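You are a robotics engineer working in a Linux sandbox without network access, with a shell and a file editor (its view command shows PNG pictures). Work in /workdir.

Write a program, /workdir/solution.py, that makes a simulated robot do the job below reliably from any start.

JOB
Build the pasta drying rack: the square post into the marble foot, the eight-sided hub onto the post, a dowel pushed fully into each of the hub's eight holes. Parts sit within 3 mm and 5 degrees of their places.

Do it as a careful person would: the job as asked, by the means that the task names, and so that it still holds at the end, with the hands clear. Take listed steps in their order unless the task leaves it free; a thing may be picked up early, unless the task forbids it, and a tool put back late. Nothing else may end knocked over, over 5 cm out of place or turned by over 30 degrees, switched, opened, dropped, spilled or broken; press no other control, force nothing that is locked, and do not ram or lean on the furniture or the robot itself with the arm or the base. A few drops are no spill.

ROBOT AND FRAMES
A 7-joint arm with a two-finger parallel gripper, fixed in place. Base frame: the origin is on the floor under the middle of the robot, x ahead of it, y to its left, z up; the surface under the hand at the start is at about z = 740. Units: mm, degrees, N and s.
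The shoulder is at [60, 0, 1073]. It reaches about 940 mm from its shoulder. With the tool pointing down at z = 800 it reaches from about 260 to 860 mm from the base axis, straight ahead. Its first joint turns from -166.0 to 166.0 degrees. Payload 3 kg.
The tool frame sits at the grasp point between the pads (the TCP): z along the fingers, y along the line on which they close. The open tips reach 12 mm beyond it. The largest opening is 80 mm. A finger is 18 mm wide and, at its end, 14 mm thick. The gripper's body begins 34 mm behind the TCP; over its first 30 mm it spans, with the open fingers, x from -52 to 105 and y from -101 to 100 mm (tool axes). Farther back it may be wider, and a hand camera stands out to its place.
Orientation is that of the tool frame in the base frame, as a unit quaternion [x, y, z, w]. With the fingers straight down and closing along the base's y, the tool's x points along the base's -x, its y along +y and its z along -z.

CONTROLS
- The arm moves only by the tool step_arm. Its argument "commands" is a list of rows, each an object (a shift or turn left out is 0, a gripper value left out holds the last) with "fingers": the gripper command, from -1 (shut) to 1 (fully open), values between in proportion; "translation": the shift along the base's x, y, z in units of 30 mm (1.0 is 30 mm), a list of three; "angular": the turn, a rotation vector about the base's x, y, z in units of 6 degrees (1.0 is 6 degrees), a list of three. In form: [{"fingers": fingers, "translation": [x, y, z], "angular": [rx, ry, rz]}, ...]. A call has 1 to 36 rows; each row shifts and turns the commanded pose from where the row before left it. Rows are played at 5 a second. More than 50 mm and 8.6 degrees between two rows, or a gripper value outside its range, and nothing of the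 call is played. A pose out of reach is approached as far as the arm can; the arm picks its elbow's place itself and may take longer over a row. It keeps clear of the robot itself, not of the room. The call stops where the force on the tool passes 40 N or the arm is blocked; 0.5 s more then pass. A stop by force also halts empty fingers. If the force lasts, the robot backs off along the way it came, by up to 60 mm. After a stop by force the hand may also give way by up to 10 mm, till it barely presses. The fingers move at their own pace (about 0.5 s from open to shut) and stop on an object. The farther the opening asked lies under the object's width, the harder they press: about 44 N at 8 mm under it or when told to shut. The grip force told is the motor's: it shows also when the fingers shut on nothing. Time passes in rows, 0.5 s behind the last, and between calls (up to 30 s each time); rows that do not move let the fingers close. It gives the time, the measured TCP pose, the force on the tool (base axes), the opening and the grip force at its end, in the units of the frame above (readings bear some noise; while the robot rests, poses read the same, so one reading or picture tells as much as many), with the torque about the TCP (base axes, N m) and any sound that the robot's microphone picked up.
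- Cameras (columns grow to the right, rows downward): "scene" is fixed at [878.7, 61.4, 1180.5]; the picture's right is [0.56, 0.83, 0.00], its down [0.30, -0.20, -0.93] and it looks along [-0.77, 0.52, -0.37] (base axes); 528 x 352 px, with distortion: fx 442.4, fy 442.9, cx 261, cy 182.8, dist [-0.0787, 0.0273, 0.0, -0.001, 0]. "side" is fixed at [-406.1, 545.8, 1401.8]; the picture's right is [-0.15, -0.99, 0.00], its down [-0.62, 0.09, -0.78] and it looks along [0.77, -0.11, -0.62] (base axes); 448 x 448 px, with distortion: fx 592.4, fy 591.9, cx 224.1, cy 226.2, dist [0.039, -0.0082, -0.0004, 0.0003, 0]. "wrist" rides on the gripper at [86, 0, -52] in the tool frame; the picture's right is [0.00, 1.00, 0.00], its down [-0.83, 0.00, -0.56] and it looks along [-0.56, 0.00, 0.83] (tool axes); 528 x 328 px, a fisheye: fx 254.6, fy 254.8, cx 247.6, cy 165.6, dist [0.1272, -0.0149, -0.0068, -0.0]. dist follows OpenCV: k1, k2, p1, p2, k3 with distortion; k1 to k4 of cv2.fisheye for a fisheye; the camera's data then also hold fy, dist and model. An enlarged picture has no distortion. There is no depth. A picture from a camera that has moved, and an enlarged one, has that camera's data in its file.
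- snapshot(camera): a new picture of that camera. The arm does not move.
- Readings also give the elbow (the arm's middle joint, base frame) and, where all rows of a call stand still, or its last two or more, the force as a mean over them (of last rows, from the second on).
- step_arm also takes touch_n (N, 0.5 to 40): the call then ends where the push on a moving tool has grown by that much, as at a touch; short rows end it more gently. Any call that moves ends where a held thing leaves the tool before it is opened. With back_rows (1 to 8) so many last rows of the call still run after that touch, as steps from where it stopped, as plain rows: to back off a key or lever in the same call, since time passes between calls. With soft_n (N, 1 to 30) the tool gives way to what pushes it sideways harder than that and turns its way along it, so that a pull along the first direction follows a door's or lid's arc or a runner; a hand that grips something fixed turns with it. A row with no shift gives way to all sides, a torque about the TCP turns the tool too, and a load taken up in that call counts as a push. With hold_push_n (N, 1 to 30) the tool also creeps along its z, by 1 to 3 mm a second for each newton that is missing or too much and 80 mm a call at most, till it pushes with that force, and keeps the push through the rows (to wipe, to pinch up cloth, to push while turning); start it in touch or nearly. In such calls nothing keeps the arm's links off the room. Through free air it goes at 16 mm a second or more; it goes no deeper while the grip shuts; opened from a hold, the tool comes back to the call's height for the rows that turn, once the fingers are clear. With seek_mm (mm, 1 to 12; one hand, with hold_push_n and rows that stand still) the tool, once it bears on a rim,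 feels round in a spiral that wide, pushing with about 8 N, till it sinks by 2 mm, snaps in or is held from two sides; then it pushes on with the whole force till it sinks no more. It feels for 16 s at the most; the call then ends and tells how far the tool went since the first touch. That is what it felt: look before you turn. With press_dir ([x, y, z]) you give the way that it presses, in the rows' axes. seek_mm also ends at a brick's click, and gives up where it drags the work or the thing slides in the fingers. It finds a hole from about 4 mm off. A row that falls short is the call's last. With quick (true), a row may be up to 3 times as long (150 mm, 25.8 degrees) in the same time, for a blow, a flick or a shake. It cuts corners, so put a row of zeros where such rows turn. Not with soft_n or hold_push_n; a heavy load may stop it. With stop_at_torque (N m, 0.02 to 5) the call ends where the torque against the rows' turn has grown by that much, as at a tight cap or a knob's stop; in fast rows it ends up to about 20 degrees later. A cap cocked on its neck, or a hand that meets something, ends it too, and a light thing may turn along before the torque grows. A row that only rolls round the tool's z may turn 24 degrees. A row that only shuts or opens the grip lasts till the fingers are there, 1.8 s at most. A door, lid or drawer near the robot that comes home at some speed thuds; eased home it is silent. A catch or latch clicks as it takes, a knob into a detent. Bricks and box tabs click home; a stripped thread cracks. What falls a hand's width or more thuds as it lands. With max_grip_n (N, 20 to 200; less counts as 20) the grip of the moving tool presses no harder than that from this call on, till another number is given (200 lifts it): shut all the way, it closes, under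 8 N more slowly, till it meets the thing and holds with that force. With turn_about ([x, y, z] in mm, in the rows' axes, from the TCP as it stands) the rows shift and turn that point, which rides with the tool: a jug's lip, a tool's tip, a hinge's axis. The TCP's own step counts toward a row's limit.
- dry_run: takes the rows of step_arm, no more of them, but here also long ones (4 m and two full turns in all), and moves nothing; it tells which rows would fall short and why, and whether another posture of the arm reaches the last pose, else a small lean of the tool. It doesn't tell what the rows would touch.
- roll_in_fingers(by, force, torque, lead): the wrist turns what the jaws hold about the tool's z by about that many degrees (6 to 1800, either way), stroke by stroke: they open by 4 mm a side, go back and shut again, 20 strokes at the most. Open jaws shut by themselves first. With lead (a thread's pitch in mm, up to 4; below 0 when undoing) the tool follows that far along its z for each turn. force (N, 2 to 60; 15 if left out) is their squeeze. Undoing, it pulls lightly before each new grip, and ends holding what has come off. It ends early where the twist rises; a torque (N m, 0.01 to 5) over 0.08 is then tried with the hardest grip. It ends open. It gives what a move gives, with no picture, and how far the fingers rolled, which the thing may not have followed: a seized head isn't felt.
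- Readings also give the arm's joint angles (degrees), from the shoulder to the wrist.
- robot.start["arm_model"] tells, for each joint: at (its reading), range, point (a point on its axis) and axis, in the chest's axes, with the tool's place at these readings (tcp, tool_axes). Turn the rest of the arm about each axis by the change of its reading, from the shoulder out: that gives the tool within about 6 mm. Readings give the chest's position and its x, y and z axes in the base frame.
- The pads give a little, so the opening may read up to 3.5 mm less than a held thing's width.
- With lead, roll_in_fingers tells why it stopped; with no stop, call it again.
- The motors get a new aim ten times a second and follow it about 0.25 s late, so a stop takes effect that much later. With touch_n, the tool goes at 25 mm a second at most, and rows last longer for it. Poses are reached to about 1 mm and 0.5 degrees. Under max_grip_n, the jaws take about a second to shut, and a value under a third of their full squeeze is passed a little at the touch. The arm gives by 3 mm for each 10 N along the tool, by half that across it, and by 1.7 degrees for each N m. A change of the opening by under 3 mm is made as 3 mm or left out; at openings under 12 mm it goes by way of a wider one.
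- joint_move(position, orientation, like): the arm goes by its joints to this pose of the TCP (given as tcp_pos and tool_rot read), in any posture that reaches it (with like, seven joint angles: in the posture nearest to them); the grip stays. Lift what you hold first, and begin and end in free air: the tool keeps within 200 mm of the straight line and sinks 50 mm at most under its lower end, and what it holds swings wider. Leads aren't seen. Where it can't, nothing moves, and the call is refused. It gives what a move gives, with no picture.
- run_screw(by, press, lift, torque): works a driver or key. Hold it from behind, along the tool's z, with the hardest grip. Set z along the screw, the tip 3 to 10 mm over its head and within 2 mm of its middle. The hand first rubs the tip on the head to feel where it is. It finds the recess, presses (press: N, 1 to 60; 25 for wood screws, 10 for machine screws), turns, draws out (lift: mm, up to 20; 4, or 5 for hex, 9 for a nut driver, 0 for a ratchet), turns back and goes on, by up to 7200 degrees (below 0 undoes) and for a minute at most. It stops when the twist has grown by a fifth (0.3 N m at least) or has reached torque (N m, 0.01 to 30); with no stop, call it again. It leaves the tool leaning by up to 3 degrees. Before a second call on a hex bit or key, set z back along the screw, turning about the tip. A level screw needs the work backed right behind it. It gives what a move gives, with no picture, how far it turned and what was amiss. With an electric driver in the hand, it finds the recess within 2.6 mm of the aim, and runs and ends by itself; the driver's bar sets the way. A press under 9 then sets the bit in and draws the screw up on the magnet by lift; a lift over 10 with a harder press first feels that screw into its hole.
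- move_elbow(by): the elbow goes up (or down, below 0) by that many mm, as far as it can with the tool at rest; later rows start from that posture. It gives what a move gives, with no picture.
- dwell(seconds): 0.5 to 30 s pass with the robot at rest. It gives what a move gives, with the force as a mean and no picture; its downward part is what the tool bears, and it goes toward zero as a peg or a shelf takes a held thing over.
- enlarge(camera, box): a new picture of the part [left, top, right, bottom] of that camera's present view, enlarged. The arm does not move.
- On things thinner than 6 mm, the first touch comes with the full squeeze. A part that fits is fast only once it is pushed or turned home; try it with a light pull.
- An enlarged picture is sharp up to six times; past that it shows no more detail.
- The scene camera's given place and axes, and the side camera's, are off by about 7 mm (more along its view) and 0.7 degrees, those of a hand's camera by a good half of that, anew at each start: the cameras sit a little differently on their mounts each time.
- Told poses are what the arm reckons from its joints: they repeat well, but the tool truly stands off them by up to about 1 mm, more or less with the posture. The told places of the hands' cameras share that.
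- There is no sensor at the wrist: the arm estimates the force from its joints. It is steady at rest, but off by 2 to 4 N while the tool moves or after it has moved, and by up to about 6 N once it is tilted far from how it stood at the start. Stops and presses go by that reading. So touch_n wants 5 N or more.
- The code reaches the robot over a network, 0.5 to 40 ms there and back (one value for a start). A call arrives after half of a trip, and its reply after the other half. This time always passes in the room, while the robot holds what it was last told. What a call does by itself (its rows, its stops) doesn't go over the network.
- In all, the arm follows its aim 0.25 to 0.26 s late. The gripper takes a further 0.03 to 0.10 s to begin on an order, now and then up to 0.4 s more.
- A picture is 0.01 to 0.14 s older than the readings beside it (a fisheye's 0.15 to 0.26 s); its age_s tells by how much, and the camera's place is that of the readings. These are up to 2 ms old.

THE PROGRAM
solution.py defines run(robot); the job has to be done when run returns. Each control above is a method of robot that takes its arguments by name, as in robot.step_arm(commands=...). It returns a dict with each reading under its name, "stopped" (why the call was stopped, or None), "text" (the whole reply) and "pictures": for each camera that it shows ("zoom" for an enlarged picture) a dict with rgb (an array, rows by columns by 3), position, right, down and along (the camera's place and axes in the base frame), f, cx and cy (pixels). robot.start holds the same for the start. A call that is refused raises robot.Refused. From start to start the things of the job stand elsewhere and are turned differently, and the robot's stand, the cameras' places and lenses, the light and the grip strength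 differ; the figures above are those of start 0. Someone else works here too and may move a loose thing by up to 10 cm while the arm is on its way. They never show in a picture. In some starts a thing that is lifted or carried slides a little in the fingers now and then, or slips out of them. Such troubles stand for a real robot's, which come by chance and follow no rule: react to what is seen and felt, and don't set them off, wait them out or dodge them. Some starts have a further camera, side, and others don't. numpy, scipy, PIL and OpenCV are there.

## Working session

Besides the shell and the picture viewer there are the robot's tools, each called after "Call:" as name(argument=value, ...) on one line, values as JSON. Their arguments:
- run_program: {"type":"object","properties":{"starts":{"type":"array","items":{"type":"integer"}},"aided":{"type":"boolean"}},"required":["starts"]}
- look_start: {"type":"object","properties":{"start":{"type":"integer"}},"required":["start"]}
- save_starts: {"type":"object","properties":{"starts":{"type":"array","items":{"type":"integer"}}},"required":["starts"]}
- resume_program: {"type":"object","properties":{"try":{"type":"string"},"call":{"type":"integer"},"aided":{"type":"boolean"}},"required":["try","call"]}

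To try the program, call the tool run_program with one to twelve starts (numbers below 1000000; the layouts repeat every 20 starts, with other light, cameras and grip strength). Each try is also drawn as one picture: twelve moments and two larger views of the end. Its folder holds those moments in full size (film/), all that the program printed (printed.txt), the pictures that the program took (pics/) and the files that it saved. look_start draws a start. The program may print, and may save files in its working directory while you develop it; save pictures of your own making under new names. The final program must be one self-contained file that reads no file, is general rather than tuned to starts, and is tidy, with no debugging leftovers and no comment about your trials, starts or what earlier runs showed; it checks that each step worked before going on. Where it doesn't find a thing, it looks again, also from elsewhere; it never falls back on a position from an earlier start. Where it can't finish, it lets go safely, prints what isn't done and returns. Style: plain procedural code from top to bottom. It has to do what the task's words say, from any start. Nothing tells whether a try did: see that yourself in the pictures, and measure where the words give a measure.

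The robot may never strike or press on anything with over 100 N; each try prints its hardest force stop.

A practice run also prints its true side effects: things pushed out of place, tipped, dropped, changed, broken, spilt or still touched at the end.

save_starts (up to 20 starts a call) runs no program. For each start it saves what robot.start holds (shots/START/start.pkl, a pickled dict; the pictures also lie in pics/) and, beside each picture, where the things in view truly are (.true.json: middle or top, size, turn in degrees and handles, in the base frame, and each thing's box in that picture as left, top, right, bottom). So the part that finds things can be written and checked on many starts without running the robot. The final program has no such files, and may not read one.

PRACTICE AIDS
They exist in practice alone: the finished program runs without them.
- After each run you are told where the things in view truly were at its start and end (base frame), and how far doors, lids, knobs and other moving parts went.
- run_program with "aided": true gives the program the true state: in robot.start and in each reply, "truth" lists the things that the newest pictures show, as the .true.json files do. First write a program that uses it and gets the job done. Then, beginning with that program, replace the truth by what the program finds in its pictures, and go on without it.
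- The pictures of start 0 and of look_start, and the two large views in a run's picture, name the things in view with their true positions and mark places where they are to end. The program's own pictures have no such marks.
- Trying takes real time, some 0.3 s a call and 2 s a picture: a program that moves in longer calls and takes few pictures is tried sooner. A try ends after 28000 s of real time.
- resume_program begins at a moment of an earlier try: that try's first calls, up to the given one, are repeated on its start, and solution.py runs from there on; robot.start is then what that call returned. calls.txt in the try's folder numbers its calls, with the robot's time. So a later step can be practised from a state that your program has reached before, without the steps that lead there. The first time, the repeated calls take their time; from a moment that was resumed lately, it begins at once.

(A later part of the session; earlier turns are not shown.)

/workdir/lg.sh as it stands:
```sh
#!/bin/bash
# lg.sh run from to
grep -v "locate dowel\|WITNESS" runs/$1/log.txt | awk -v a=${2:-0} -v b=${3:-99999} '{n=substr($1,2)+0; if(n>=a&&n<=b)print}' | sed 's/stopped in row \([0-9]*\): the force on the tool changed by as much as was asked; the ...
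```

```bash
cd /workdir && ./lg.sh 018_start3 0 9999 | cut -c1-230 | tail -n +1 | awk 'NR<=220'
```

```text
[0 0s] == survey cpu 0
[2 7s]    jump [ 233.  490. 1140.] like [  71.  -19.   -0.  137.   -0.   37. -180.] got [  71.  -19.   -0.  137.   -0.   37. -180.]
[5 9s]   locate foot [258.2 628.5 743.7] z[0.004, 0.003, 1.0] x37.2 moved [ 0.9 -1.   4.7] q 0.87 d001 TRUE  foot [260.0, 627.0, 767.0] yaw -54.0 tilt 0
[7 11s]   locate foot [258.7 629.4 744.3] z[0.005, 0.001, 1.0] x37.0 moved [0.5 0.9 0.6] q 0.95 d002 TRUE  foot [260.0, 627.0, 767.0] yaw -54.0 tilt 0
[9 13s]   locate foot [260.1 629.8 743.2] z[0.004, -0.004, 1.0] x37.0 moved [ 1.3  0.3 -1.1] q 0.96 d003 TRUE  foot [260.0, 627.0, 767.0] yaw -54.0 tilt 0
[11 16s]   locate foot [262.4 629.2 742.3] z[0.004, -0.009, 1.0] x37.0 moved [ 2.3 -0.6 -0.9] q 0.92 d004 TRUE  foot [260.0, 627.0, 767.0] yaw -54.0 tilt 0
[13 19s]   locate foot [262.2 627.9 741.5] z[0.005, -0.014, 1.0] x36.9 moved [-0.1 -1.3 -0.9] q 0.86 d005 TRUE  foot [260.0, 627.0, 767.0] yaw -54.0 tilt 0
[15 21s]   locate foot None  q 0.69 d006 TRUE  foot [260.0, 627.0, 767.0] yaw -54.0 tilt 0
[17 24s]   locate foot [258.  626.1 741.8] z[0.002, -0.008, 1.0] x37.2 moved [-4.2 -1.8  0.3] q 0.84 d007 TRUE  foot [260.0, 627.0, 767.0] yaw -54.0 tilt 0
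[19 26s]   locate foot [260.7 625.8 741.1] z[-0.001, -0.004, 1.0] x37.0 moved [ 2.7 -0.4 -0.6] q 0.81 d008 TRUE  foot [260.0, 627.0, 767.0] yaw -54.0 tilt 0
[21 28s]   locate foot [261.2 625.7 741.3] z[-0.004, -0.002, 1.0] x37.0 moved [ 0.5 -0.1  0.2] q 0.86 d009 TRUE  foot [260.0, 627.0, 767.0] yaw -54.0 tilt 0
[21 28s]   mount [0.26 1.21 3.54] [0.1  0.18 0.55] foot [260.3 627.6 739.8] z[0.0, 0.0, 1.0] x36.5 misfit 0.38 TRUE  foot [260.0, 627.0, 767.0] yaw -54.0 tilt 0
[24 36s]    jump [ 217.  495. 1140.] like [  72.  -19.   -0.  137.   -0.   37. -180.] got [  72.  -19.    0.  137.    0.   37. -180.]
[27 39s]   locate post [423.6 699.4 752.4] z[-0.76, 0.65, -0.004] x-138.9 moved [-2.5 -1.1  0.5] q 0.99 d010 TRUE  post [423.0, 700.0, 752.0] yaw -38.0 tilt 90
[29 39s]   locate hub [214.6 457.  739.3] z[-0.001, -0.003, 1.0] x4.5 moved [ 0.8 -1.5 -0.3] q 0.94 d011 TRUE d hub [214.0, 458.0, 779.0] yaw 139.0 tilt 0
[42 45s]    jump [ 363.  422. 1140.] like [  54.  -19.   -0.  137.   -0.   37. -180.] got [  55.  -19.   -1.  137.    0.   37. -180.]
[47 48s] == pick_post cpu 4
[47 48s]   plan grip [400.2 718.2 761.2] z[0.071, 0.077, -0.995] x139.5 held [-30.   0.   9.] z[-1.0, 0.0, 0.0] x180.0 q [ 72.  44.  -6.  92.   3.  39. 106.] merit 13
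[50 61s]    jump [ 219.  507. 1140.] like [ 73.  -8.   0. 119.  -3.  64.  93.] got [ 69.  -8.   4. 119.  -2.  64.  93.]
[55 71s]   close_in [423.4 700.2 751.6] z[-0.76, 0.65, -0.002] x-133.3 moved [-0.1  0.8 -0.8] q 0.99 d025 d026 TRUE  post [423.0, 700.0, 752.0] yaw -38.0 tilt 90
[60 79s]   grasped post miss [-0.22 -0.67  0.47] [ 0.02  0.03 -0.39] op 23.6 F [ 0.42 -0.03  0.98] q [ 66.  68.  -2.  58.  -0.  47. 106.]
[61 81s]    STOPPED step_arm {'touch_n': 12} stopped in row 10: the held thing left the tool F [0.4, 0.1, -0.3] tcp [399.7, 718.8, 801.3]
[61 81s] !! TROUBLE the post slipped out of the fingers ['run', 'build', 'pick_post', 'move', 'glide', 'note']
[61 81s] == survey cpu 6
[64 94s]    jump [ 232.  541. 1140.] like [  72.  -10.    0.  129.   -0.   37. -180.] got [  70.  -10.    2.  129.    0.   37. -180.]
[67 97s]   locate foot [260.1 625.9 737. ] z[0.001, -0.0, 1.0] x36.5 moved [ 0.7 -0.1  2.6] q 0.84 d027 TRUE  foot [260.0, 627.0, 767.0] yaw -54.0 tilt 0
[70 98s]   locate post None  q 0.65 d028 TRUE  post [451.0, 733.0, 754.0] yaw -127.0 tilt 89
[71 98s]   locate post None  q 0.40 d029 TRUE dowel [406.0, 447.0, 758.0] yaw 48.0 tilt 90
[72 98s]   locate post None  q 0.31 d030 TRUE dowel [383.0, 422.0, 758.0] yaw 48.0 tilt 90
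[73 98s]   locate post None  q 0.52 d031 TRUE dowel [360.0, 397.0, 758.0] yaw 48.0 tilt 90
[74 98s]   locate post None  q 0.31 d032 TRUE dowel [475.0, 522.0, 758.0] yaw 48.0 tilt 90
[76 103s]    jump [ 363.  422. 1140.] like [  54.  -19.   -0.  137.   -0.   37. -180.] got [  55.  -19.   -0.  137.   -0.   37. -180.]
[79 106s]   locate post [451.3 732.8 751.9] z[-0.805, 0.593, 0.004] x-121.6 moved [ 4.5 -1.8  0.1] q 0.97 d033 TRUE  post [451.0, 733.0, 754.0] yaw -127.0 tilt 89
[81 110s]    jump [ 218.  495. 1140.] like [  72.  -19.   -0.  137.   -0.   37. -180.] got [  72.  -19.    0.  137.    0.   37. -180.]
[84 114s]   locate hub None  q 0.00 d034 TRUE d hub [214.0, 458.0, 779.0] yaw 139.0 tilt 0
[86 118s]    jump [ 363.  422. 1140.] like [  54.  -19.   -0.  137.   -0.   37. -180.] got [  55.  -19.   -0.  137.   -0.   37. -180.]
[89 121s]   locate hub [213.4 456.9 738.5] z[-0.003, 0.001, 1.0] x4.5 moved [-0.3 -1.5  0.3] q 0.82 d035 TRUE d hub [214.0, 458.0, 779.0] yaw 139.0 tilt 0
[91 125s]    jump [ 218.  495. 1140.] like [  72.  -19.   -0.  137.   -0.   37. -180.] got [  72.  -19.    1.  137.   -0.   37. -180.]
[107 128s] == pick_post cpu 10
[107 128s]   plan grip [424.9 747.5 766.5] z[0.151, 0.211, -0.966] x143.6 held [-30.   0.  15.] z[-1.0, 0.0, 0.0] x180.0 q [ 69.  45.  -4.  91.  -1.  29. 103.] merit 14
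[110 140s]    jump [ 253.  515. 1140.] like [ 70. -10.   0. 124.  -5.  52.  90.] got [ 64. -10.   6. 124.  -4.  52.  89.]
[115 151s]   close_in [451.4 732.4 754.3] z[-0.804, 0.595, -0.012] x-135.0 moved [ 0.1 -0.5  2.4] q 0.87 d050 d051 TRUE  post [451.0, 733.0, 754.0] yaw -127.0 tilt 89
[120 158s]   grasped post miss [ 0.82 -0.23  1.2 ] [ 0.03  0.09 -0.34] op 24.2 F [ 0.36 -0.59  2.7 ] q [ 65.  72.  -1.  53.  -4.  39. 105.]
[123 161s]   in hand post tip [-149.14    0.7    18.06] change [0.05 0.7  1.98] turn [ 0.05  0.31 -0.14] op 23.9 q 0.92 d052 d053
[125 166s] == stand_post cpu 11
[127 174s]    jump [ 279.  454. 1140.] like [  74.  -23.   -0.  153. -130.   52.  -36.] got [  71.  -23.    3.  153. -129.   51.  -36.]
[130 178s]   locate foot [261.9 628.9 738.9] z[-0.002, -0.001, 1.0] x36.4 moved [1.7 3.  1.9] q 0.95 d054 TRUE  foot [260.0, 627.0, 767.0] yaw -54.0 tilt 0
[134 182s]   in hand post tip [-149.18    0.04   15.8 ] change [-0.04 -0.65 -2.26] turn [-0.12 -1.22 -0.06] op 23.6 q 0.90 d055 d056
[139 192s]    STOPPED step_arm {'touch_n': 8} row 22 touch F [-1.3, -1.7, 2.1] tcp [247.7, 618.0, 898.3]
[140 196s]   pressed (15, 3) {} [248.1 618.3 898.3] [-1.66 -5.17 13.49]
[143 199s]   seat left 4.7 F [-1.28 -1.04 -0.33]
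[146 203s]   locate foot with the post [262.3 628.2 739.7] z[-0.003, -0.001, 1.0] x35.8 moved [ 0.4 -0.7  0.7] q 0.69 d057 TRUE  foot [260.0, 627.0, 767.0] yaw -54.0 tilt 0
[146 203s] == pick_hub cpu 12
[150 211s]    jump [ 205.  434. 1140.] like [ 71. -28.  -0. 142.  -0.  48.   0.] got [ 70. -28.   2. 142.   1.  48.  -1.]
[153 215s]   locate hub [215.1 457.8 739.3] z[-0.001, 0.007, 1.0] x4.4 moved [1.7 0.9 0.9] q 0.94 d058 TRUE d hub [214.0, 458.0, 779.0] yaw 139.0 tilt 0
[158 223s]   grasped hub miss [-0.15  0.01 -0.03] [-0.18  0.01 -0.04] op 26.0 F [ 0.69 -0.57  1.36] q [ 72.  20.  -2. 149.  -6.  -8.   5.]
[160 225s]   in hand hub tip [21.54 -0.13 64.52] change [ 0.05  0.11 -1.01] turn [-0.31 -0.26 -0.09] op 26.0 q 0.75 d059
[160 225s]   collar [(0.2), (0.0)] d060
[160 225s] == mount_hub cpu 12
[163 231s]    jump [ 165.  509. 1140.] like [ 80. -16.   0. 131.  -9.  49.  27.] got [ 82. -16.  -2. 130. -10.  49.  27.]
[167 236s]   post top [260.17 627.11 987.19] [260.1 627.1 867.2] z[-0.0, -0.0, -1.0] x33.9 q 0.97 d061 d062 TRUE  post [260.0, 627.0, 866.0] yaw 126.0 tilt 180
[169 238s]   in hand hub tip [22.03  0.17 64.77] change [0.5  0.29 0.25] turn [-0.11  0.09  0.05] op 26.0 q 0.71 d063
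[174 245s]    STOPPED step_arm {'touch_n': 8} row 6 touch F [-0.2, -0.6, 2.1] tcp [260.6, 628.2, 1052.7]
[175 261s]    STOPPED step_arm {'hold_push_n': 15, 'press_dir': [0, 0, -1], 'seek_mm': 5} stopped in row 5: it sank and bears again, or is held from two sides F [1.0, 0.8, 3.2] tcp [256.8, 628.2, 1025.7]
[175 261s]   pressed (15, 1) {'seek_mm': 5} [ 256.8  628.2 1025.7] [ 0.76 -0.42  7.24]
[176 264s]   pressed (15, 3) {} [ 257.2  628.6 1025.6] [ 0.84 -0.7  13.35]
[179 268s]   seat left -2.0 F [-0.13  0.44  1.12]
[182 272s]   locate hub [261.1 627.6 957.2] z[-0.0, 0.004, 1.0] x36.5 moved [ 4.1  0.6 -0.7] q 0.94 d064 TRUE d hub [260.0, 627.0, 997.0] yaw 126.0 tilt 0
[182 272s] == pick_dowel cpu 12
[182 272s]   plan grip [455.3 539.5 763.6] z[0.155, -0.047, -0.987] x-42.9 held [25.7  0.   9.6] z[0.99, 0.0, 0.139] x0.0 q [ 61.  27.  -5. 121. -14.  30. -69.] merit 20
[185 278s]    jump [ 350.  432. 1140.] like [ 59.  -8.   0. 119. -10.  68. -75.] got [ 62.  -8.  -3. 119. -10.  68. -74.]
[190 287s]   close_in [475.7 522.1 758.2] z[-0.74, 0.673, 0.003] x-42.7 moved [0.2 0.4 0.4] q 0.95 d065 d066 TRUE dowel [475.0, 522.0, 758.0] yaw 48.0 tilt 90
[195 295s]   grasped dowel miss [-0.18  0.36  0.49] [ 0.08 -0.13  0.11] op 10.9 F [-0.28 -1.24  0.21] q [ 55.  46.  -0.  99. -15.  33. -70.]
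[198 302s] == insert_dowel 2 cpu 13
[200 308s]    jump [ 242.  487. 1140.] like [ 68.  -9.  -1. 120.   7.  65.  87.] got [ 62. -10.   5. 120.   8.  66.  86.]
[202 310s]   locate hub [259.9 627.  957.6] z[-0.001, -0.004, 1.0] x36.6 moved [-1.2 -0.6  0.4] q 0.89 d067 TRUE d hub [260.0, 627.0, 997.0] yaw 126.0 tilt 0
[206 316s]   in hand dowel tip [-53.04   0.5   -1.96] change [ 0.13  0.5  -0.93] turn [ 0.   -1.08 -0.01] op 10.9 q 0.97 d068 d069
[221 335s]   PUSH hole 2 dir 54 from [0.9 0.4 1.7] f0 0.1 1:-0.7 4:-0.3 6:-0.5 9:1.1 13:1.9 16:2.1 18:1.8 22:2.7 25:2.8 26:7.2 -> 25.8 q [103.  30. -33.  92.  28.  58. 113.]
[224 341s] == pick_dowel cpu 13
[224 341s]   plan grip [433.6 513.2 763.6] z[-0.051, 0.14, -0.989] x-41.7 held [25.7  0.   2.4] z[0.99, 0.0, -0.139] x-180.0 q [ 49.  22.   5. 130.  13.  24. -97.] merit 20
[227 350s]    jump [ 360.  425. 1140.] like [ 53. -10.  -0. 121.   8.  65. -89.] got [ 54. -10.  -1. 121.   8.  65. -89.]
[232 359s]   close_in [452.2 497.3 757.9] z[-0.739, 0.674, 0.001] x-44.5 moved [-0.3  0.7  0. ] q 0.95 d071 d072 TRUE dowel [452.0, 497.0, 758.0] yaw 48.0 tilt 90
[237 366s]   grasped dowel miss [ 0.37  0.57 -0.13] [ 0.21 -0.2   0.34] op 10.7 F [ 1.49 -0.42  1.53] q [ 50.  41.   4. 109.  13.  25. -97.]
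[240 373s] == insert_dowel 3 cpu 14
[241 378s]    jump [ 211.  497. 1140.] like [ 76.  -8.   0. 118.  -9.  69.  86.] got [ 69.  -8.   6. 118.  -8.  69.  85.]
[243 381s]   locate hub [260.4 626.7 957.8] z[0.001, -0.003, 1.0] x36.3 moved [ 0.5 -0.4  0.2] q 0.81 d073 TRUE d hub [260.0, 627.0, 997.0] yaw 126.0 tilt 0
[247 387s]   in hand dowel tip [-52.2    0.51  11.34] change [ 1.19  0.51 -2.  ] turn [-0.   -1.93 -0.02] op 10.9 q 0.99 d074 d075
[262 406s]   PUSH hole 3 dir 99 from [ 1.4 -0.6  1.4] f0 1.8 1:0.1 4:-0.7 8:0.7 11:0.5 13:0.9 16:-0.5 19:-0.1 23:-0.5 24:2.0 26:4.8 -> 25.6 q [ 75.  21.   5. 100.  -9.  59.  93.]
[265 411s] == pick_dowel cpu 14
[265 411s]   plan grip [409.9 488.6 763.5] z[0.056, 0.043, -0.997] x-42.2 held [26.  0.  6.] z[1.0, 0.0, 0.0] x-180.0 q [ 56.  19.  -1. 136.  -3.  22. -80.] merit 21
[268 419s]    jump [ 354.  428. 1140.] like [ 56.  -9.   0. 120.  -1.  66. -81.] got [ 56. -10.  -0. 120.  -1.  66. -82.]
[273 428s]   close_in [429.4 472.2 757.7] z[-0.739, 0.673, 0.001] x-45.1 moved [-0.1  0.7 -0.1] q 0.94 d077 d078 TRUE dowel [429.0, 472.0, 758.0] yaw 48.0 tilt 90
[278 435s]   grasped dowel miss [ 0.37  0.13 -0.06] [-0.07 -0.23  0.24] op 10.9 F [-0.09 -0.21  1.83] q [ 53.  38.   2. 117.  -4.  22. -80.]
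[281 442s] == insert_dowel 1 cpu 14
[282 445s]    jump [ 174.  507. 1140.] like [  77.   -7.    0.  117.    0.   70. -181.] got [  75.   -8.    2.  117.    0.   70. -181.]
[284 447s]   locate hub [259.  628.2 957.6] z[-0.013, 0.013, 1.0] x36.5 moved [-1.4  1.5 -0.3] q 0.92 d079 TRUE d hub [258.0, 629.0, 997.0] yaw 126.0 tilt 1
[288 453s]   in hand dowel tip [-52.3   -0.27   5.66] change [ 1.91 -0.27 -0.07] turn [ 0.   -0.12 -0.02] op 10.9 q 0.99 d080 d081
[303 474s]   PUSH hole 1 dir 9 from [ 1.3 -0.3  2. ] f0 0.1 1:0.3 4:0.4 7:1.3 10:0.9 13:1.0 16:1.2 19:0.9 22:0.8 25:1.1 27:5.8 -> 26.9 q [  73.   35.    1.   77.   -2.   67. -187.]
[306 478s] == pick_dowel cpu 15
[306 478s]   plan grip [388.5 462.1 763.9] z[0.045, 0.054, -0.998] x-42.4 held [26.  0.  6.] z[1.0, 0.0, 0.0] x-180.0 q [ 56.  15.  -0. 143.  -1.  19. -81.] merit 21
[309 485s]    jump [ 333.  401. 1140.] like [ 56. -16.   0. 126.  -0.  65. -82.] got [ 54. -16.   2. 126.  -0.  65. -82.]
[314 494s]   close_in [406.3 447.2 757.6] z[-0.739, 0.674, 0.001] x-42.5 moved [-1.7  2.3 -0.2] q 0.95 d083 d084 TRUE dowel [406.0, 447.0, 758.0] yaw 48.0 tilt 90
[319 502s]   grasped dowel miss [0.53 0.16 0.2 ] [0.12 0.22 0.  ] op 10.9 F [-0.14 -0.43  1.44] q [ 53.  34.   2. 124.  -3.  18. -80.]
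[322 508s] == insert_dowel 0 cpu 15
[323 510s]    jump [ 182.  505. 1140.] like [  77.   -7.    0.  116.   -1.   71. -140.] got [  69.   -7.    7.  116.    0.   72. -140.]
[325 513s]   locate hub [259.4 628.5 957.4] z[-0.014, 0.016, 1.0] x36.7 moved [ 0.4  0.4 -0.1] q 0.92 d085 TRUE d hub [258.0, 629.0, 997.0] yaw 126.0 tilt 1
[329 519s]   in hand dowel tip [-51.62  -0.5    5.94] change [ 2.63 -0.5  -0.45] turn [-0.   -0.12 -0.03] op 10.9 q 0.99 d086 d087
[344 539s]   PUSH hole 0 dir -36 from [ 0.8 -0.1  1.9] f0 1.0 2:-0.5 4:-0.3 7:-1.2 10:-0.1 14:-0.6 16:-0.5 19:-0.7 23:0.3 24:2.0 26:4.8 -> 26.4 q [  70.   33.    0.   81.   -2.   66. -146.]
[347 545s] == pick_dowel cpu 15
[347 545s]   plan grip [364.8 437.7 763.5] z[-0.05, 0.139, -0.989] x-41.6 held [25.7  0.   2.4] z[0.99, 0.0, -0.139] x-180.0 q [  51.   11.    6.  149.   21.   16. -102.] merit 19
[350 551s]    jump [ 313.  373. 1140.] like [ 53. -22.  -0. 133.   8.  65. -88.] got [ 52. -22.   1. 133.   8.  65. -88.]
[355 559s]   close_in [383.6 422.  757.9] z[-0.739, 0.674, 0.002] x-44.3 moved [-0.2  1.   0.1] q 0.96 d089 d090 TRUE dowel [383.0, 422.0, 758.0] yaw 48.0 tilt 90
[360 567s]   grasped dowel miss [ 0.41 -0.03  0.8 ] [ 0.43  0.19 -0.28] op 11.0 F [ 0.48 -2.15  2.26] q [  51.   31.    5.  131.   22.   14. -104.]
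[363 573s] == insert_dowel 4 cpu 16
[364 577s]    jump [ 182.  505. 1140.] like [ 78. -10.   0. 122.  -7.  63.  45.] got [ 76. -10.   3. 122.  -7.  63.  44.]
[366 580s]   locate hub [259.9 628.1 957.7] z[-0.008, 0.02, 1.0] x36.3 moved [ 0.5 -0.4  0.3] q 0.90 d091 TRUE d hub [259.0, 629.0, 997.0] yaw 126.0 tilt 1
[370 586s]   in hand dowel tip [-52.53   0.54  13.87] change [ 1.05  0.54 -0.85] turn [-0.04 -0.37 -0.25] op 10.9 q 0.99 d092 d093
[385 605s]   PUSH hole 4 dir 144 from [ 0.8 -0.4  1.8] f0 1.4 1:-0.3 4:0.0 7:0.6 10:0.8 13:1.2 16:-0.5 19:-0.1 22:0.1 24:3.5 26:5.7 -> 26.4 q [ 76.  11.   2. 115.  -8.  48.  46.]
[388 610s] == pick_dowel cpu 16
[388 610s]   plan grip [341.9 412.3 763.5] z[-0.049, 0.138, -0.989] x-41.5 held [25.7  0.   2.4] z[0.99, 0.0, -0.139] x-180.0 q [  53.    7.    6.  155.   25.   14. -104.] merit 18
[391 616s]    jump [ 290.  348. 1140.] like [ 54. -28.  -0. 138.   8.  66. -87.] got [ 54. -28.   0. 138.   8.  66. -87.]
[396 625s]   close_in [360.5 397.  757.9] z[-0.739, 0.674, 0.001] x-46.1 moved [-0.3  1.3  0. ] q 0.95 d095 d096 TRUE dowel [360.0, 397.0, 758.0] yaw 48.0 tilt 90
[401 633s]   grasped dowel miss [ 0.43 -0.51  0.28] [-0.08  0.04  0.15] op 11.0 F [ 0.28 -0.49  1.65] q [  54.   28.    4.  136.   28.   12. -108.]
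[404 639s] == insert_dowel 7 cpu 17
[405 640s]    jump [ 210.  498. 1140.] like [  71.   -6.   -0.  115.    7.   74. -103.] got [  67.   -6.    4.  115.    8.   74. -103.]
[407 643s]   locate hub [259.6 628.3 957.7] z[-0.017, 0.015, 1.0] x36.6 moved [-0.3  0.2  0. ] q 0.88 d097 TRUE d hub [259.0, 629.0, 997.0] yaw 126.0 tilt 1
[411 649s]   in hand dowel tip [-52.43  -0.58  13.8 ] change [ 1.66 -0.58 -0.08] turn [-0.03 -0.33 -0.2 ] op 10.9 q 0.98 d098 d099
[426 668s]   PUSH hole 7 dir -81 from [ 1.3 -0.1  2.1] f0 0.5 1:-0.2 4:0.5 8:1.5 10:1.6 13:1.1 17:1.2 19:2.5 22:3.3 23:4.7 25:6.9 -> 25.4 q [  64.   26.    1.   91.    6.   65. -109.]
[429 674s] == pick_dowel cpu 17
[429 674s]   plan grip [319.4 386.7 763.7] z[-0.053, 0.142, -0.988] x-41.6 held [25.7  0.   2.4] z[0.99, 0.0, -0.139] x-180.0 q [  56.    4.    5.  160.   32.   12. -109.] merit 13
[432 679s]    jump [ 268.  322. 1140.] like [ 54. -35.   0. 143.   8.  67. -87.] got [ 53. -35.   1. 143.   9.  67. -87.]
[437 688s]   close_in [337.3 372.2 757.4] z[-0.739, 0.674, -0.0] x142.9 moved [-1.1  2.2 -0.4] q 0.97 d101 d102 TRUE dowel [337.0, 372.0, 758.0] yaw 48.0 tilt 90
[442 695s]   grasped dowel miss [ 0.4  -0.51  0.27] [0.15 0.26 0.17] op 10.9 F [ 1.47 -0.72  1.22] q [  57.   25.    3.  142.   39.   10. -117.]
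[445 702s] == insert_dowel 5 cpu 18
[446 704s]    jump [ 171.  508. 1140.] like [ 78. -11.   0. 123.  -1.  61.  -4.] got [ 77. -12.   1. 123.  -0.  61.  -4.]
[448 707s]   locate hub [260.8 627.4 957.7] z[-0.007, 0.018, 1.0] x36.4 moved [ 1.2 -1.  -0.1] q 0.88 d103 TRUE d hub [260.0, 628.0, 997.0] yaw 126.0 tilt 1
[452 713s]   in hand dowel tip [-74.53   0.02   6.04] change [-20.54   0.02  -8.11] turn [-0.01 -9.39 -0.06] op 11.0 q 0.93 d104 d105
[468 734s]   PUSH hole 5 dir -171 from [0.3 0.5 1.7] f0 2.7 1:-0.3 4:-0.7 7:-1.0 10:-1.5 13:-1.7 16:-1.4 19:-1.5 23:-1.2 25:-1.9 28:-2.2 32:-2.5 -> 31.7 q [ 73.  10.  -2. 115.  -1.  57. -10.]
[471 739s] == pick_dowel cpu 18
[471 739s]   plan grip [295.9 361.6 763.4] z[-0.048, 0.136, -0.99] x-41.3 held [25.7  0.   2.4] z[0.99, 0.0, -0.139] x-180.0 q [  61.   -0.    2.  166.   36.   10. -111.] merit 9
[474 744s]    jump [ 244.  297. 1140.] like [ 55. -41.   0. 148.   7.  69. -86.] got [ 54. -42.   0. 148.   7.  69. -86.]
[479 753s]   close_in [314.8 346.7 758. ] z[-0.739, 0.674, 0.0] x-60.8 moved [-0.2  1.6  0.2] q 0.95 d107 d108 TRUE dowel [314.0, 346.0, 758.0] yaw 48.0 tilt 90
[484 761s]   grasped dowel miss [-0.24 -0.03  0.17] [-0.24  0.27  0.07] op 11.0 F [-0.28 -0.26  2.26] q [  59.   23.    3.  146.   48.    8. -123.]
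[487 767s] == insert_dowel 6 cpu 18
[488 769s]    jump [ 241.  487. 1140.] like [ 68.  -9.  -0. 120.   7.  66. -61.] got [ 68.  -9.  -1. 120.   6.  66. -61.]
[490 773s]   locate hub [260.1 627.4 957.3] z[-0.005, 0.002, 1.0] x36.4 moved [-0.7  0.1 -0.3] q 0.90 d109 TRUE d hub [260.0, 627.0, 997.0] yaw 126.0 tilt 0
[494 779s]   in hand dowel tip [-52.23  -0.35  13.16] change [ 1.05 -0.35 -0.55] turn [-0.02 -0.37 -0.16] op 11.0 q 0.99 d110 d111
[509 799s]   PUSH hole 6 dir -126 from [0.2 0.3 2.6] f0 1.7 1:-0.9 3:-0.5 7:-0.1 10:-0.4 13:0.3 16:0.8 19:-0.4 21:0.5 24:3.2 25:6.1 -> 24.7 q [ 66.  14.  -0. 111.   8.  52. -65.]
[512 805s] == inspect_rack range(0, 8) cpu 19
[514 810s]    jump [ 226.  522. 1289.] like [  72.  -16.    0.  113.   -0.   59. -180.] got [  72.  -16.    0.  113.   -0.   59. -180.]
[516 813s]   locate hub [259.9 626.8 957.4] z[-0.002, -0.002, 1.0] x36.5 moved [-0.1 -0.7  0.1] q 0.90 d113 TRUE d hub [260.0, 627.0, 997.0] yaw 126.0 tilt 0
[517 813s]    spoke [338.9 685.3 995.1] z[0.802, 0.596, -0.041] x35.4 1.00 q 1.00 d114 TRUE dowel [339.0, 685.0, 995.0] yaw 143.0 tilt 92
[518 813s]    spoke [274.9 726.5 995. ] z[0.148, 0.988, -0.041] x83.4 0.93 q 0.93 d115 TRUE dowel [274.0, 724.0, 996.0] yaw -170.0 tilt 92
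[519 813s]    spoke [211.2 692.3 995.7] z[-0.594, 0.804, -0.043] x130.1 0.72 q 0.90 d116 TRUE dowel [201.0, 706.0, 995.0] yaw -130.0 tilt 92
[520 813s]    spoke [162.8 641.1 994.8] z[-0.989, 0.144, -0.045] x174.6 0.96 q 0.96 d117 TRUE dowel [163.0, 642.0, 995.0] yaw -84.0 tilt 92
[521 813s]    spoke [181.1 568.6 994.6] z[-0.803, -0.595, -0.046] x-142.0 0.87 q 0.87 d118 TRUE dowel [181.0, 569.0, 995.0] yaw -37.0 tilt 92
[522 813s]    spoke [246.1 527.9 994.6] z[-0.127, -0.991, -0.046] x-99.2 0.96 q 0.96 d119 TRUE dowel [244.0, 519.0, 989.0] yaw 24.0 tilt 97
[523 813s]    spoke [318.7 546.8 994.8] z[0.592, -0.805, -0.044] x-57.0 0.40 q 0.40 d120 TRUE dowel [318.0, 548.0, 995.0] yaw 51.0 tilt 92
[524 813s]    spoke [356.9 612.6 995. ] z[0.988, -0.149, -0.042] x-11.3 0.90 q 0.90 d121 TRUE dowel [357.0, 613.0, 995.0] yaw 98.0 tilt 92
[524 813s]   holes {0: 21.5, 1: 19.0, 2: 38.2, 3: 21.8, 4: 22.1, 5: 20.2, 7: 21.9}
[524 813s] !! TROUBLE a dowel is out of its hole ['_run_module_as_main', '_run_code', 'build']
[524 813s] == survey cpu 20
[526 813s]   locate hub [259.8 626.6 957. ] z[-0.002, -0.002, 1.0] x36.5 moved [ 0.4 -0.7 -0.1] q 0.84 d122 TRUE d hub [260.0, 627.0, 997.0] yaw 126.0 tilt 0
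[527 813s]    spoke [339.2 685.2 994.6] z[0.802, 0.596, -0.041] x36.1 1.00 q 1.00 d123 TRUE dowel [339.0, 685.0, 995.0] yaw 143.0 tilt 92
[528 813s]    spoke [274.8 726.5 994.5] z[0.148, 0.988, -0.042] x83.5 0.91 q 0.91 d124 TRUE dowel [274.0, 724.0, 996.0] yaw -170.0 tilt 92
[529 813s]    spoke [211.2 691.8 995.2] z[-0.594, 0.803, -0.043] x129.6 0.71 q 0.89 d125 TRUE dowel [201.0, 706.0, 995.0] yaw -130.0 tilt 92
[530 813s]    spoke [162.4 641.  994.3] z[-0.989, 0.144, -0.045] x173.9 0.95 q 0.95 d126 TRUE dowel [163.0, 642.0, 995.0] yaw -84.0 tilt 92
[531 813s]    spoke [181.  568.5 994.2] z[-0.803, -0.595, -0.046] x-142.6 0.87 q 0.87 d127 TRUE dowel [181.0, 569.0, 995.0] yaw -37.0 tilt 92
[532 813s]    spoke [246.  527.6 994.2] z[-0.127, -0.991, -0.045] x-99.3 0.94 q 0.94 d128 TRUE dowel [244.0, 519.0, 989.0] yaw 24.0 tilt 97
[533 813s]    spoke [318.8 546.5 994.3] z[0.592, -0.805, -0.044] x-56.5 0.40 q 0.40 d129 TRUE dowel [318.0, 548.0, 995.0] yaw 51.0 tilt 92
[534 813s]    spoke [357.5 612.3 994.5] z[0.988, -0.149, -0.042] x-11.0 0.91 q 0.91 d130 TRUE dowel [357.0, 613.0, 995.0] yaw 98.0 tilt 92
[534 813s]   holes {0: 21.2, 1: 18.9, 2: 38.6, 3: 21.5, 4: 22.0, 5: 20.0, 7: 21.1}
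[546 823s]    jump [ 363.  422. 1140.] like [  54.  -19.   -0.  137.   -0.   37. -180.] got [  55.  -19.   -1.  137.   -0.   37. -180.]
[549 826s] == pick_dowel cpu 23
[549 826s]   plan grip [307.8 412.7 763.8] z[0.001, 0.001, -1.0] x47.6 held [26.  0.  6.] z[1.0, 0.0, 0.0] x-180.0 q [  49.   14.   -0.  143.    0.   23. -178.] merit 23
[552 832s]    jump [ 367.  359. 1140.] like [  49.  -16.   -0.  125.   -0.   70. -178.] got [  50.  -16.   -1.  125.   -0.   70. -178.]
[557 841s]   close_in [323.2 430.3 752.9] z[0.674, 0.739, -0.003] x47.5 moved [-2.2 -1.6 -5. ] q 0.76 d140 d141 TRUE  rest [395.0, 435.0, 749.0] yaw -42.0 tilt 0
[557 841s]   plan grip [306.  410.8 758.9] z[-0.053, 0.045, -0.998] x47.6 held [26.  0.  6.] z[1.0, 0.0, 0.0] x-180.0 q [  46.   14.    2.  143.    9.   23. -187.] merit 19
[562 849s]   close_in [325.8 433.3 753.4] z[0.675, 0.738, -0.001] x47.4 moved [2.6 3.  0.5] q 0.72 d142 d143 TRUE  rest [395.0, 435.0, 749.0] yaw -42.0 tilt 0
[562 849s]   plan grip [308.3 414.1 759.4] z[-0.0, -0.0, -1.0] x47.5 held [26.  0.  6.] z[1.0, 0.0, 0.0] x-180.0 q [  49.   15.   -0.  142.    0.   23. -178.] merit 22
[567 857s]   close_in [324.1 431.1 753.2] z[0.675, 0.738, -0.002] x47.5 moved [-1.7 -2.1 -0.2] q 0.75 d144 d145 TRUE  rest [395.0, 435.0, 749.0] yaw -42.0 tilt 0
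[572 865s]   grasped dowel miss [-0.04  0.74  0.95] [-0.06 -0.02 -0.04] op 11.6 F [-0.5  -1.25  2.62] q [  56.   27.    2.  138.   -4.   15. -165.]
[575 872s] == insert_dowel 6 cpu 25
[576 875s]    jump [ 241.  487. 1140.] like [ 70.  -7.   0. 117.  -0.  70. -57.] got [ 63.  -7.   6. 117.   1.  70. -58.]
[578 878s]   locate hub [260.3 627.1 957.5] z[-0.004, 0.001, 1.0] x36.4 moved [0.4 0.5 0.5] q 0.82 d146 TRUE d hub [260.0, 627.0, 997.0] yaw 126.0 tilt 0
[580 884s]    STOPPED step_arm {'touch_n': 8} row 13 touch F [2.3, -1.1, 2.0] tcp [323.7, 541.2, 1016.1]
[580 884s] !! TROUBLE the hand didn't get where it should (row 13 touch) ['build', 'insert_dowel', 'move']
[580 884s] == survey cpu 26
[583 890s]    jump [ 226.  521. 1290.] like [  72.  -16.    0.  113.   -0.   59. -180.] got [  71.  -16.    1.  113.    1.   59. -180.]
[586 893s]   locate hub None  q 0.50 d147 TRUE d hub [260.0, 627.0, 997.0] yaw 126.0 tilt 0
[588 898s]    jump [ 379.  445. 1290.] like [  54.  -16.    0.  113.   -0.   59. -180.] got [  54.  -16.    0.  113.   -0.   59. -180.]
[591 902s]   locate hub [259.6 626.7 957.4] z[-0.001, 0.003, 1.0] x36.6 moved [ 1.7 -1.5  1.8] q 0.73 d148 TRUE d hub [260.0, 627.0, 997.0] yaw 126.0 tilt 0
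[592 902s]    spoke [338.5 685.3 994.8] z[0.8, 0.598, -0.044] x40.4 0.96 q 0.96 d149 TRUE dowel [339.0, 685.0, 995.0] yaw 143.0 tilt 92
[593 902s]    spoke [274.  724.5 994.6] z[0.143, 0.989, -0.046] x83.8 0.64 q 0.64 d150 TRUE dowel [274.0, 724.0, 996.0] yaw -170.0 tilt 92
[594 902s]    spoke [200.4 706.1 994.6] z[-0.595, 0.803, -0.047] x126.1 0.72 q 0.72 d151 TRUE dowel [201.0, 706.0, 995.0] yaw -130.0 tilt 92
[595 902s]    spoke [161.3 641.3 994.6] z[-0.988, 0.146, -0.045] x168.6 1.00 q 1.00 d152 TRUE dowel [163.0, 642.0, 995.0] yaw -84.0 tilt 92
[596 902s]    spoke [179.2 567.9 994.8] z[-0.806, -0.591, -0.043] x-147.8 1.00 q 1.00 d153 TRUE dowel [181.0, 569.0, 995.0] yaw -37.0 tilt 92
[597 902s]    spoke [249.2 529.5 995.1] z[-0.075, -0.996, -0.041] x-97.0 1.00 q 1.00 d154 TRUE dowel [244.0, 519.0, 989.0] yaw 24.0 tilt 97
[598 902s]    spoke [317.1 547.6 995.2] z[0.582, -0.812, -0.041] x-53.9 1.00 q 1.00 d155 TRUE dowel [317.0, 547.0, 995.0] yaw 48.0 tilt 93
[599 902s]    spoke [356.8 612.5 995. ] z[0.988, -0.149, -0.042] x-5.3 0.98 q 0.98 d156 TRUE dowel [357.0, 613.0, 995.0] yaw 98.0 tilt 92
[599 902s]   holes {0: 21.6, 1: 21.2, 2: 21.0, 3: 20.6, 4: 20.3, 5: 21.9, 6: 22.0, 7: 21.7}
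[599 902s] == inspect_rack range(0, 8) cpu 27
[601 907s]    jump [ 225.  522. 1289.] like [  72.  -16.    0.  113.   -0.   59. -180.] got [  71.  -17.    1.  113.    0.   58. -180.]
[603 910s]   locate hub None  q 0.47 d157 TRUE d hub [260.0, 627.0, 997.0] yaw 126.0 tilt 0
[603 910s] !! TROUBLE the hub isn't where it was ['_run_code', 'build', 'inspect_rack', 'measure']
[603 910s] == survey cpu 28
[605 910s]   locate hub None  q 0.47 d158 TRUE d hub [260.0, 627.0, 997.0] yaw 126.0 tilt 0
[607 915s]    jump [ 379.  445. 1290.] like [  54.  -16.    0.  113.   -0.   59. -180.] got [  54.  -16.    0.  113.    0.   59. -180.]
[610 918s]   locate hub [259.8 626.4 957.5] z[-0.003, 0.003, 1.0] x36.7 moved [ 1.8 -1.2  2.2] q 0.71 d159 TRUE d hub [260.0, 627.0, 997.0] yaw 126.0 tilt 0
[611 918s]    spoke [338.5 685.  995.1] z[0.8, 0.598, -0.043] x41.6 0.96 q 0.96 d160 TRUE dowel [339.0, 685.0, 995.0] yaw 143.0 tilt 92
[612 918s]    spoke [274.1 724.  994.8] z[0.143, 0.989, -0.046] x85.5 0.67 q 0.67 d161 TRUE dowel [274.0, 724.0, 996.0] yaw -170.0 tilt 92
[613 918s]    spoke [200.4 705.8 994.6] z[-0.595, 0.802, -0.047] x127.4 0.74 q 0.74 d162 TRUE dowel [201.0, 706.0, 995.0] yaw -130.0 tilt 92
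[614 918s]    spoke [161.3 641.  994.6] z[-0.988, 0.145, -0.047] x169.0 0.99 q 0.99 d163 TRUE dowel [163.0, 642.0, 995.0] yaw -84.0 tilt 92
[615 918s]    spoke [179.4 567.6 994.9] z[-0.806, -0.591, -0.044] x-148.6 0.99 q 0.99 d164 TRUE dowel [181.0, 569.0, 995.0] yaw -37.0 tilt 92
[616 918s]    spoke [249.4 529.2 995.2] z[-0.074, -0.996, -0.041] x-98.5 1.00 q 1.00 d165 TRUE dowel [244.0, 519.0, 989.0] yaw 24.0 tilt 97
[617 918s]    spoke [317.4 547.4 995.4] z[0.583, -0.811, -0.04] x-55.2 1.00 q 1.00 d166 TRUE dowel [317.0, 547.0, 995.0] yaw 48.0 tilt 93
[618 918s]    spoke [356.7 612.4 995.3] z[0.988, -0.148, -0.041] x-5.2 0.99 q 0.99 d167 TRUE dowel [357.0, 613.0, 995.0] yaw 98.0 tilt 92
[618 918s]   holes {0: 21.8, 1: 21.4, 2: 20.9, 3: 20.5, 4: 20.3, 5: 21.9, 6: 22.0, 7: 21.9}
[618 918s] == inspect_rack range(0, 8) cpu 29
[620 924s]    jump [ 226.  521. 1289.] like [  72.  -17.    0.  113.   -0.   59. -180.] got [  71.  -17.    1.  113.    0.   59. -180.]
```

View /workdir/start0/pics/000_scene.png

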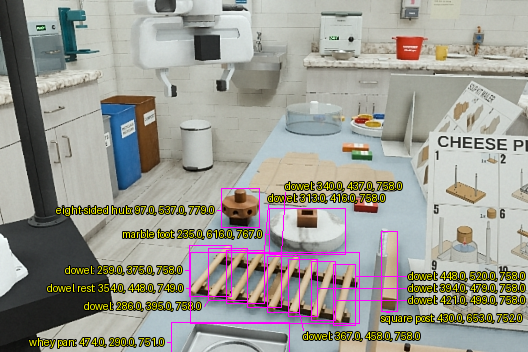

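```bash
cd /workdir && cat mont.py; SC=0.7 python3 mont.py tmp/m.png 4 runs/018_start3/d1{04,05,13,14,15,16,17,18,19,20,21,40}_*.jpg
```

```text
import sys,cv2,numpy as np
out,cols=sys.argv[1],int(sys.argv[2]); fs=sys.argv[3:]
import os
sc=float(os.environ.get('SC',1))
ims=[cv2.imread(f) for f in fs]
ims=[cv2.resize(i,None,fx=sc,fy=sc,interpolation=cv2.INTER_AREA) for i in ims]
H=max(i.shape[0] for i in ims);W=max(i.shape[1] for i in ims)
M=np.zeros((H*((len(ims)+cols-1)//cols),W*cols,3),np.uint8)
for k,im in enumerate(ims):
    cv2.putText(im,os.path.basename(fs[k])[:-4],(3,14),0,0.5,(0,0,255),1)
    M[k//cols*H:k//cols*H+im.shape[0],k%cols*W:k%cols*W+im.shape[1]]=im
cv2.imwrite(out,M)
```

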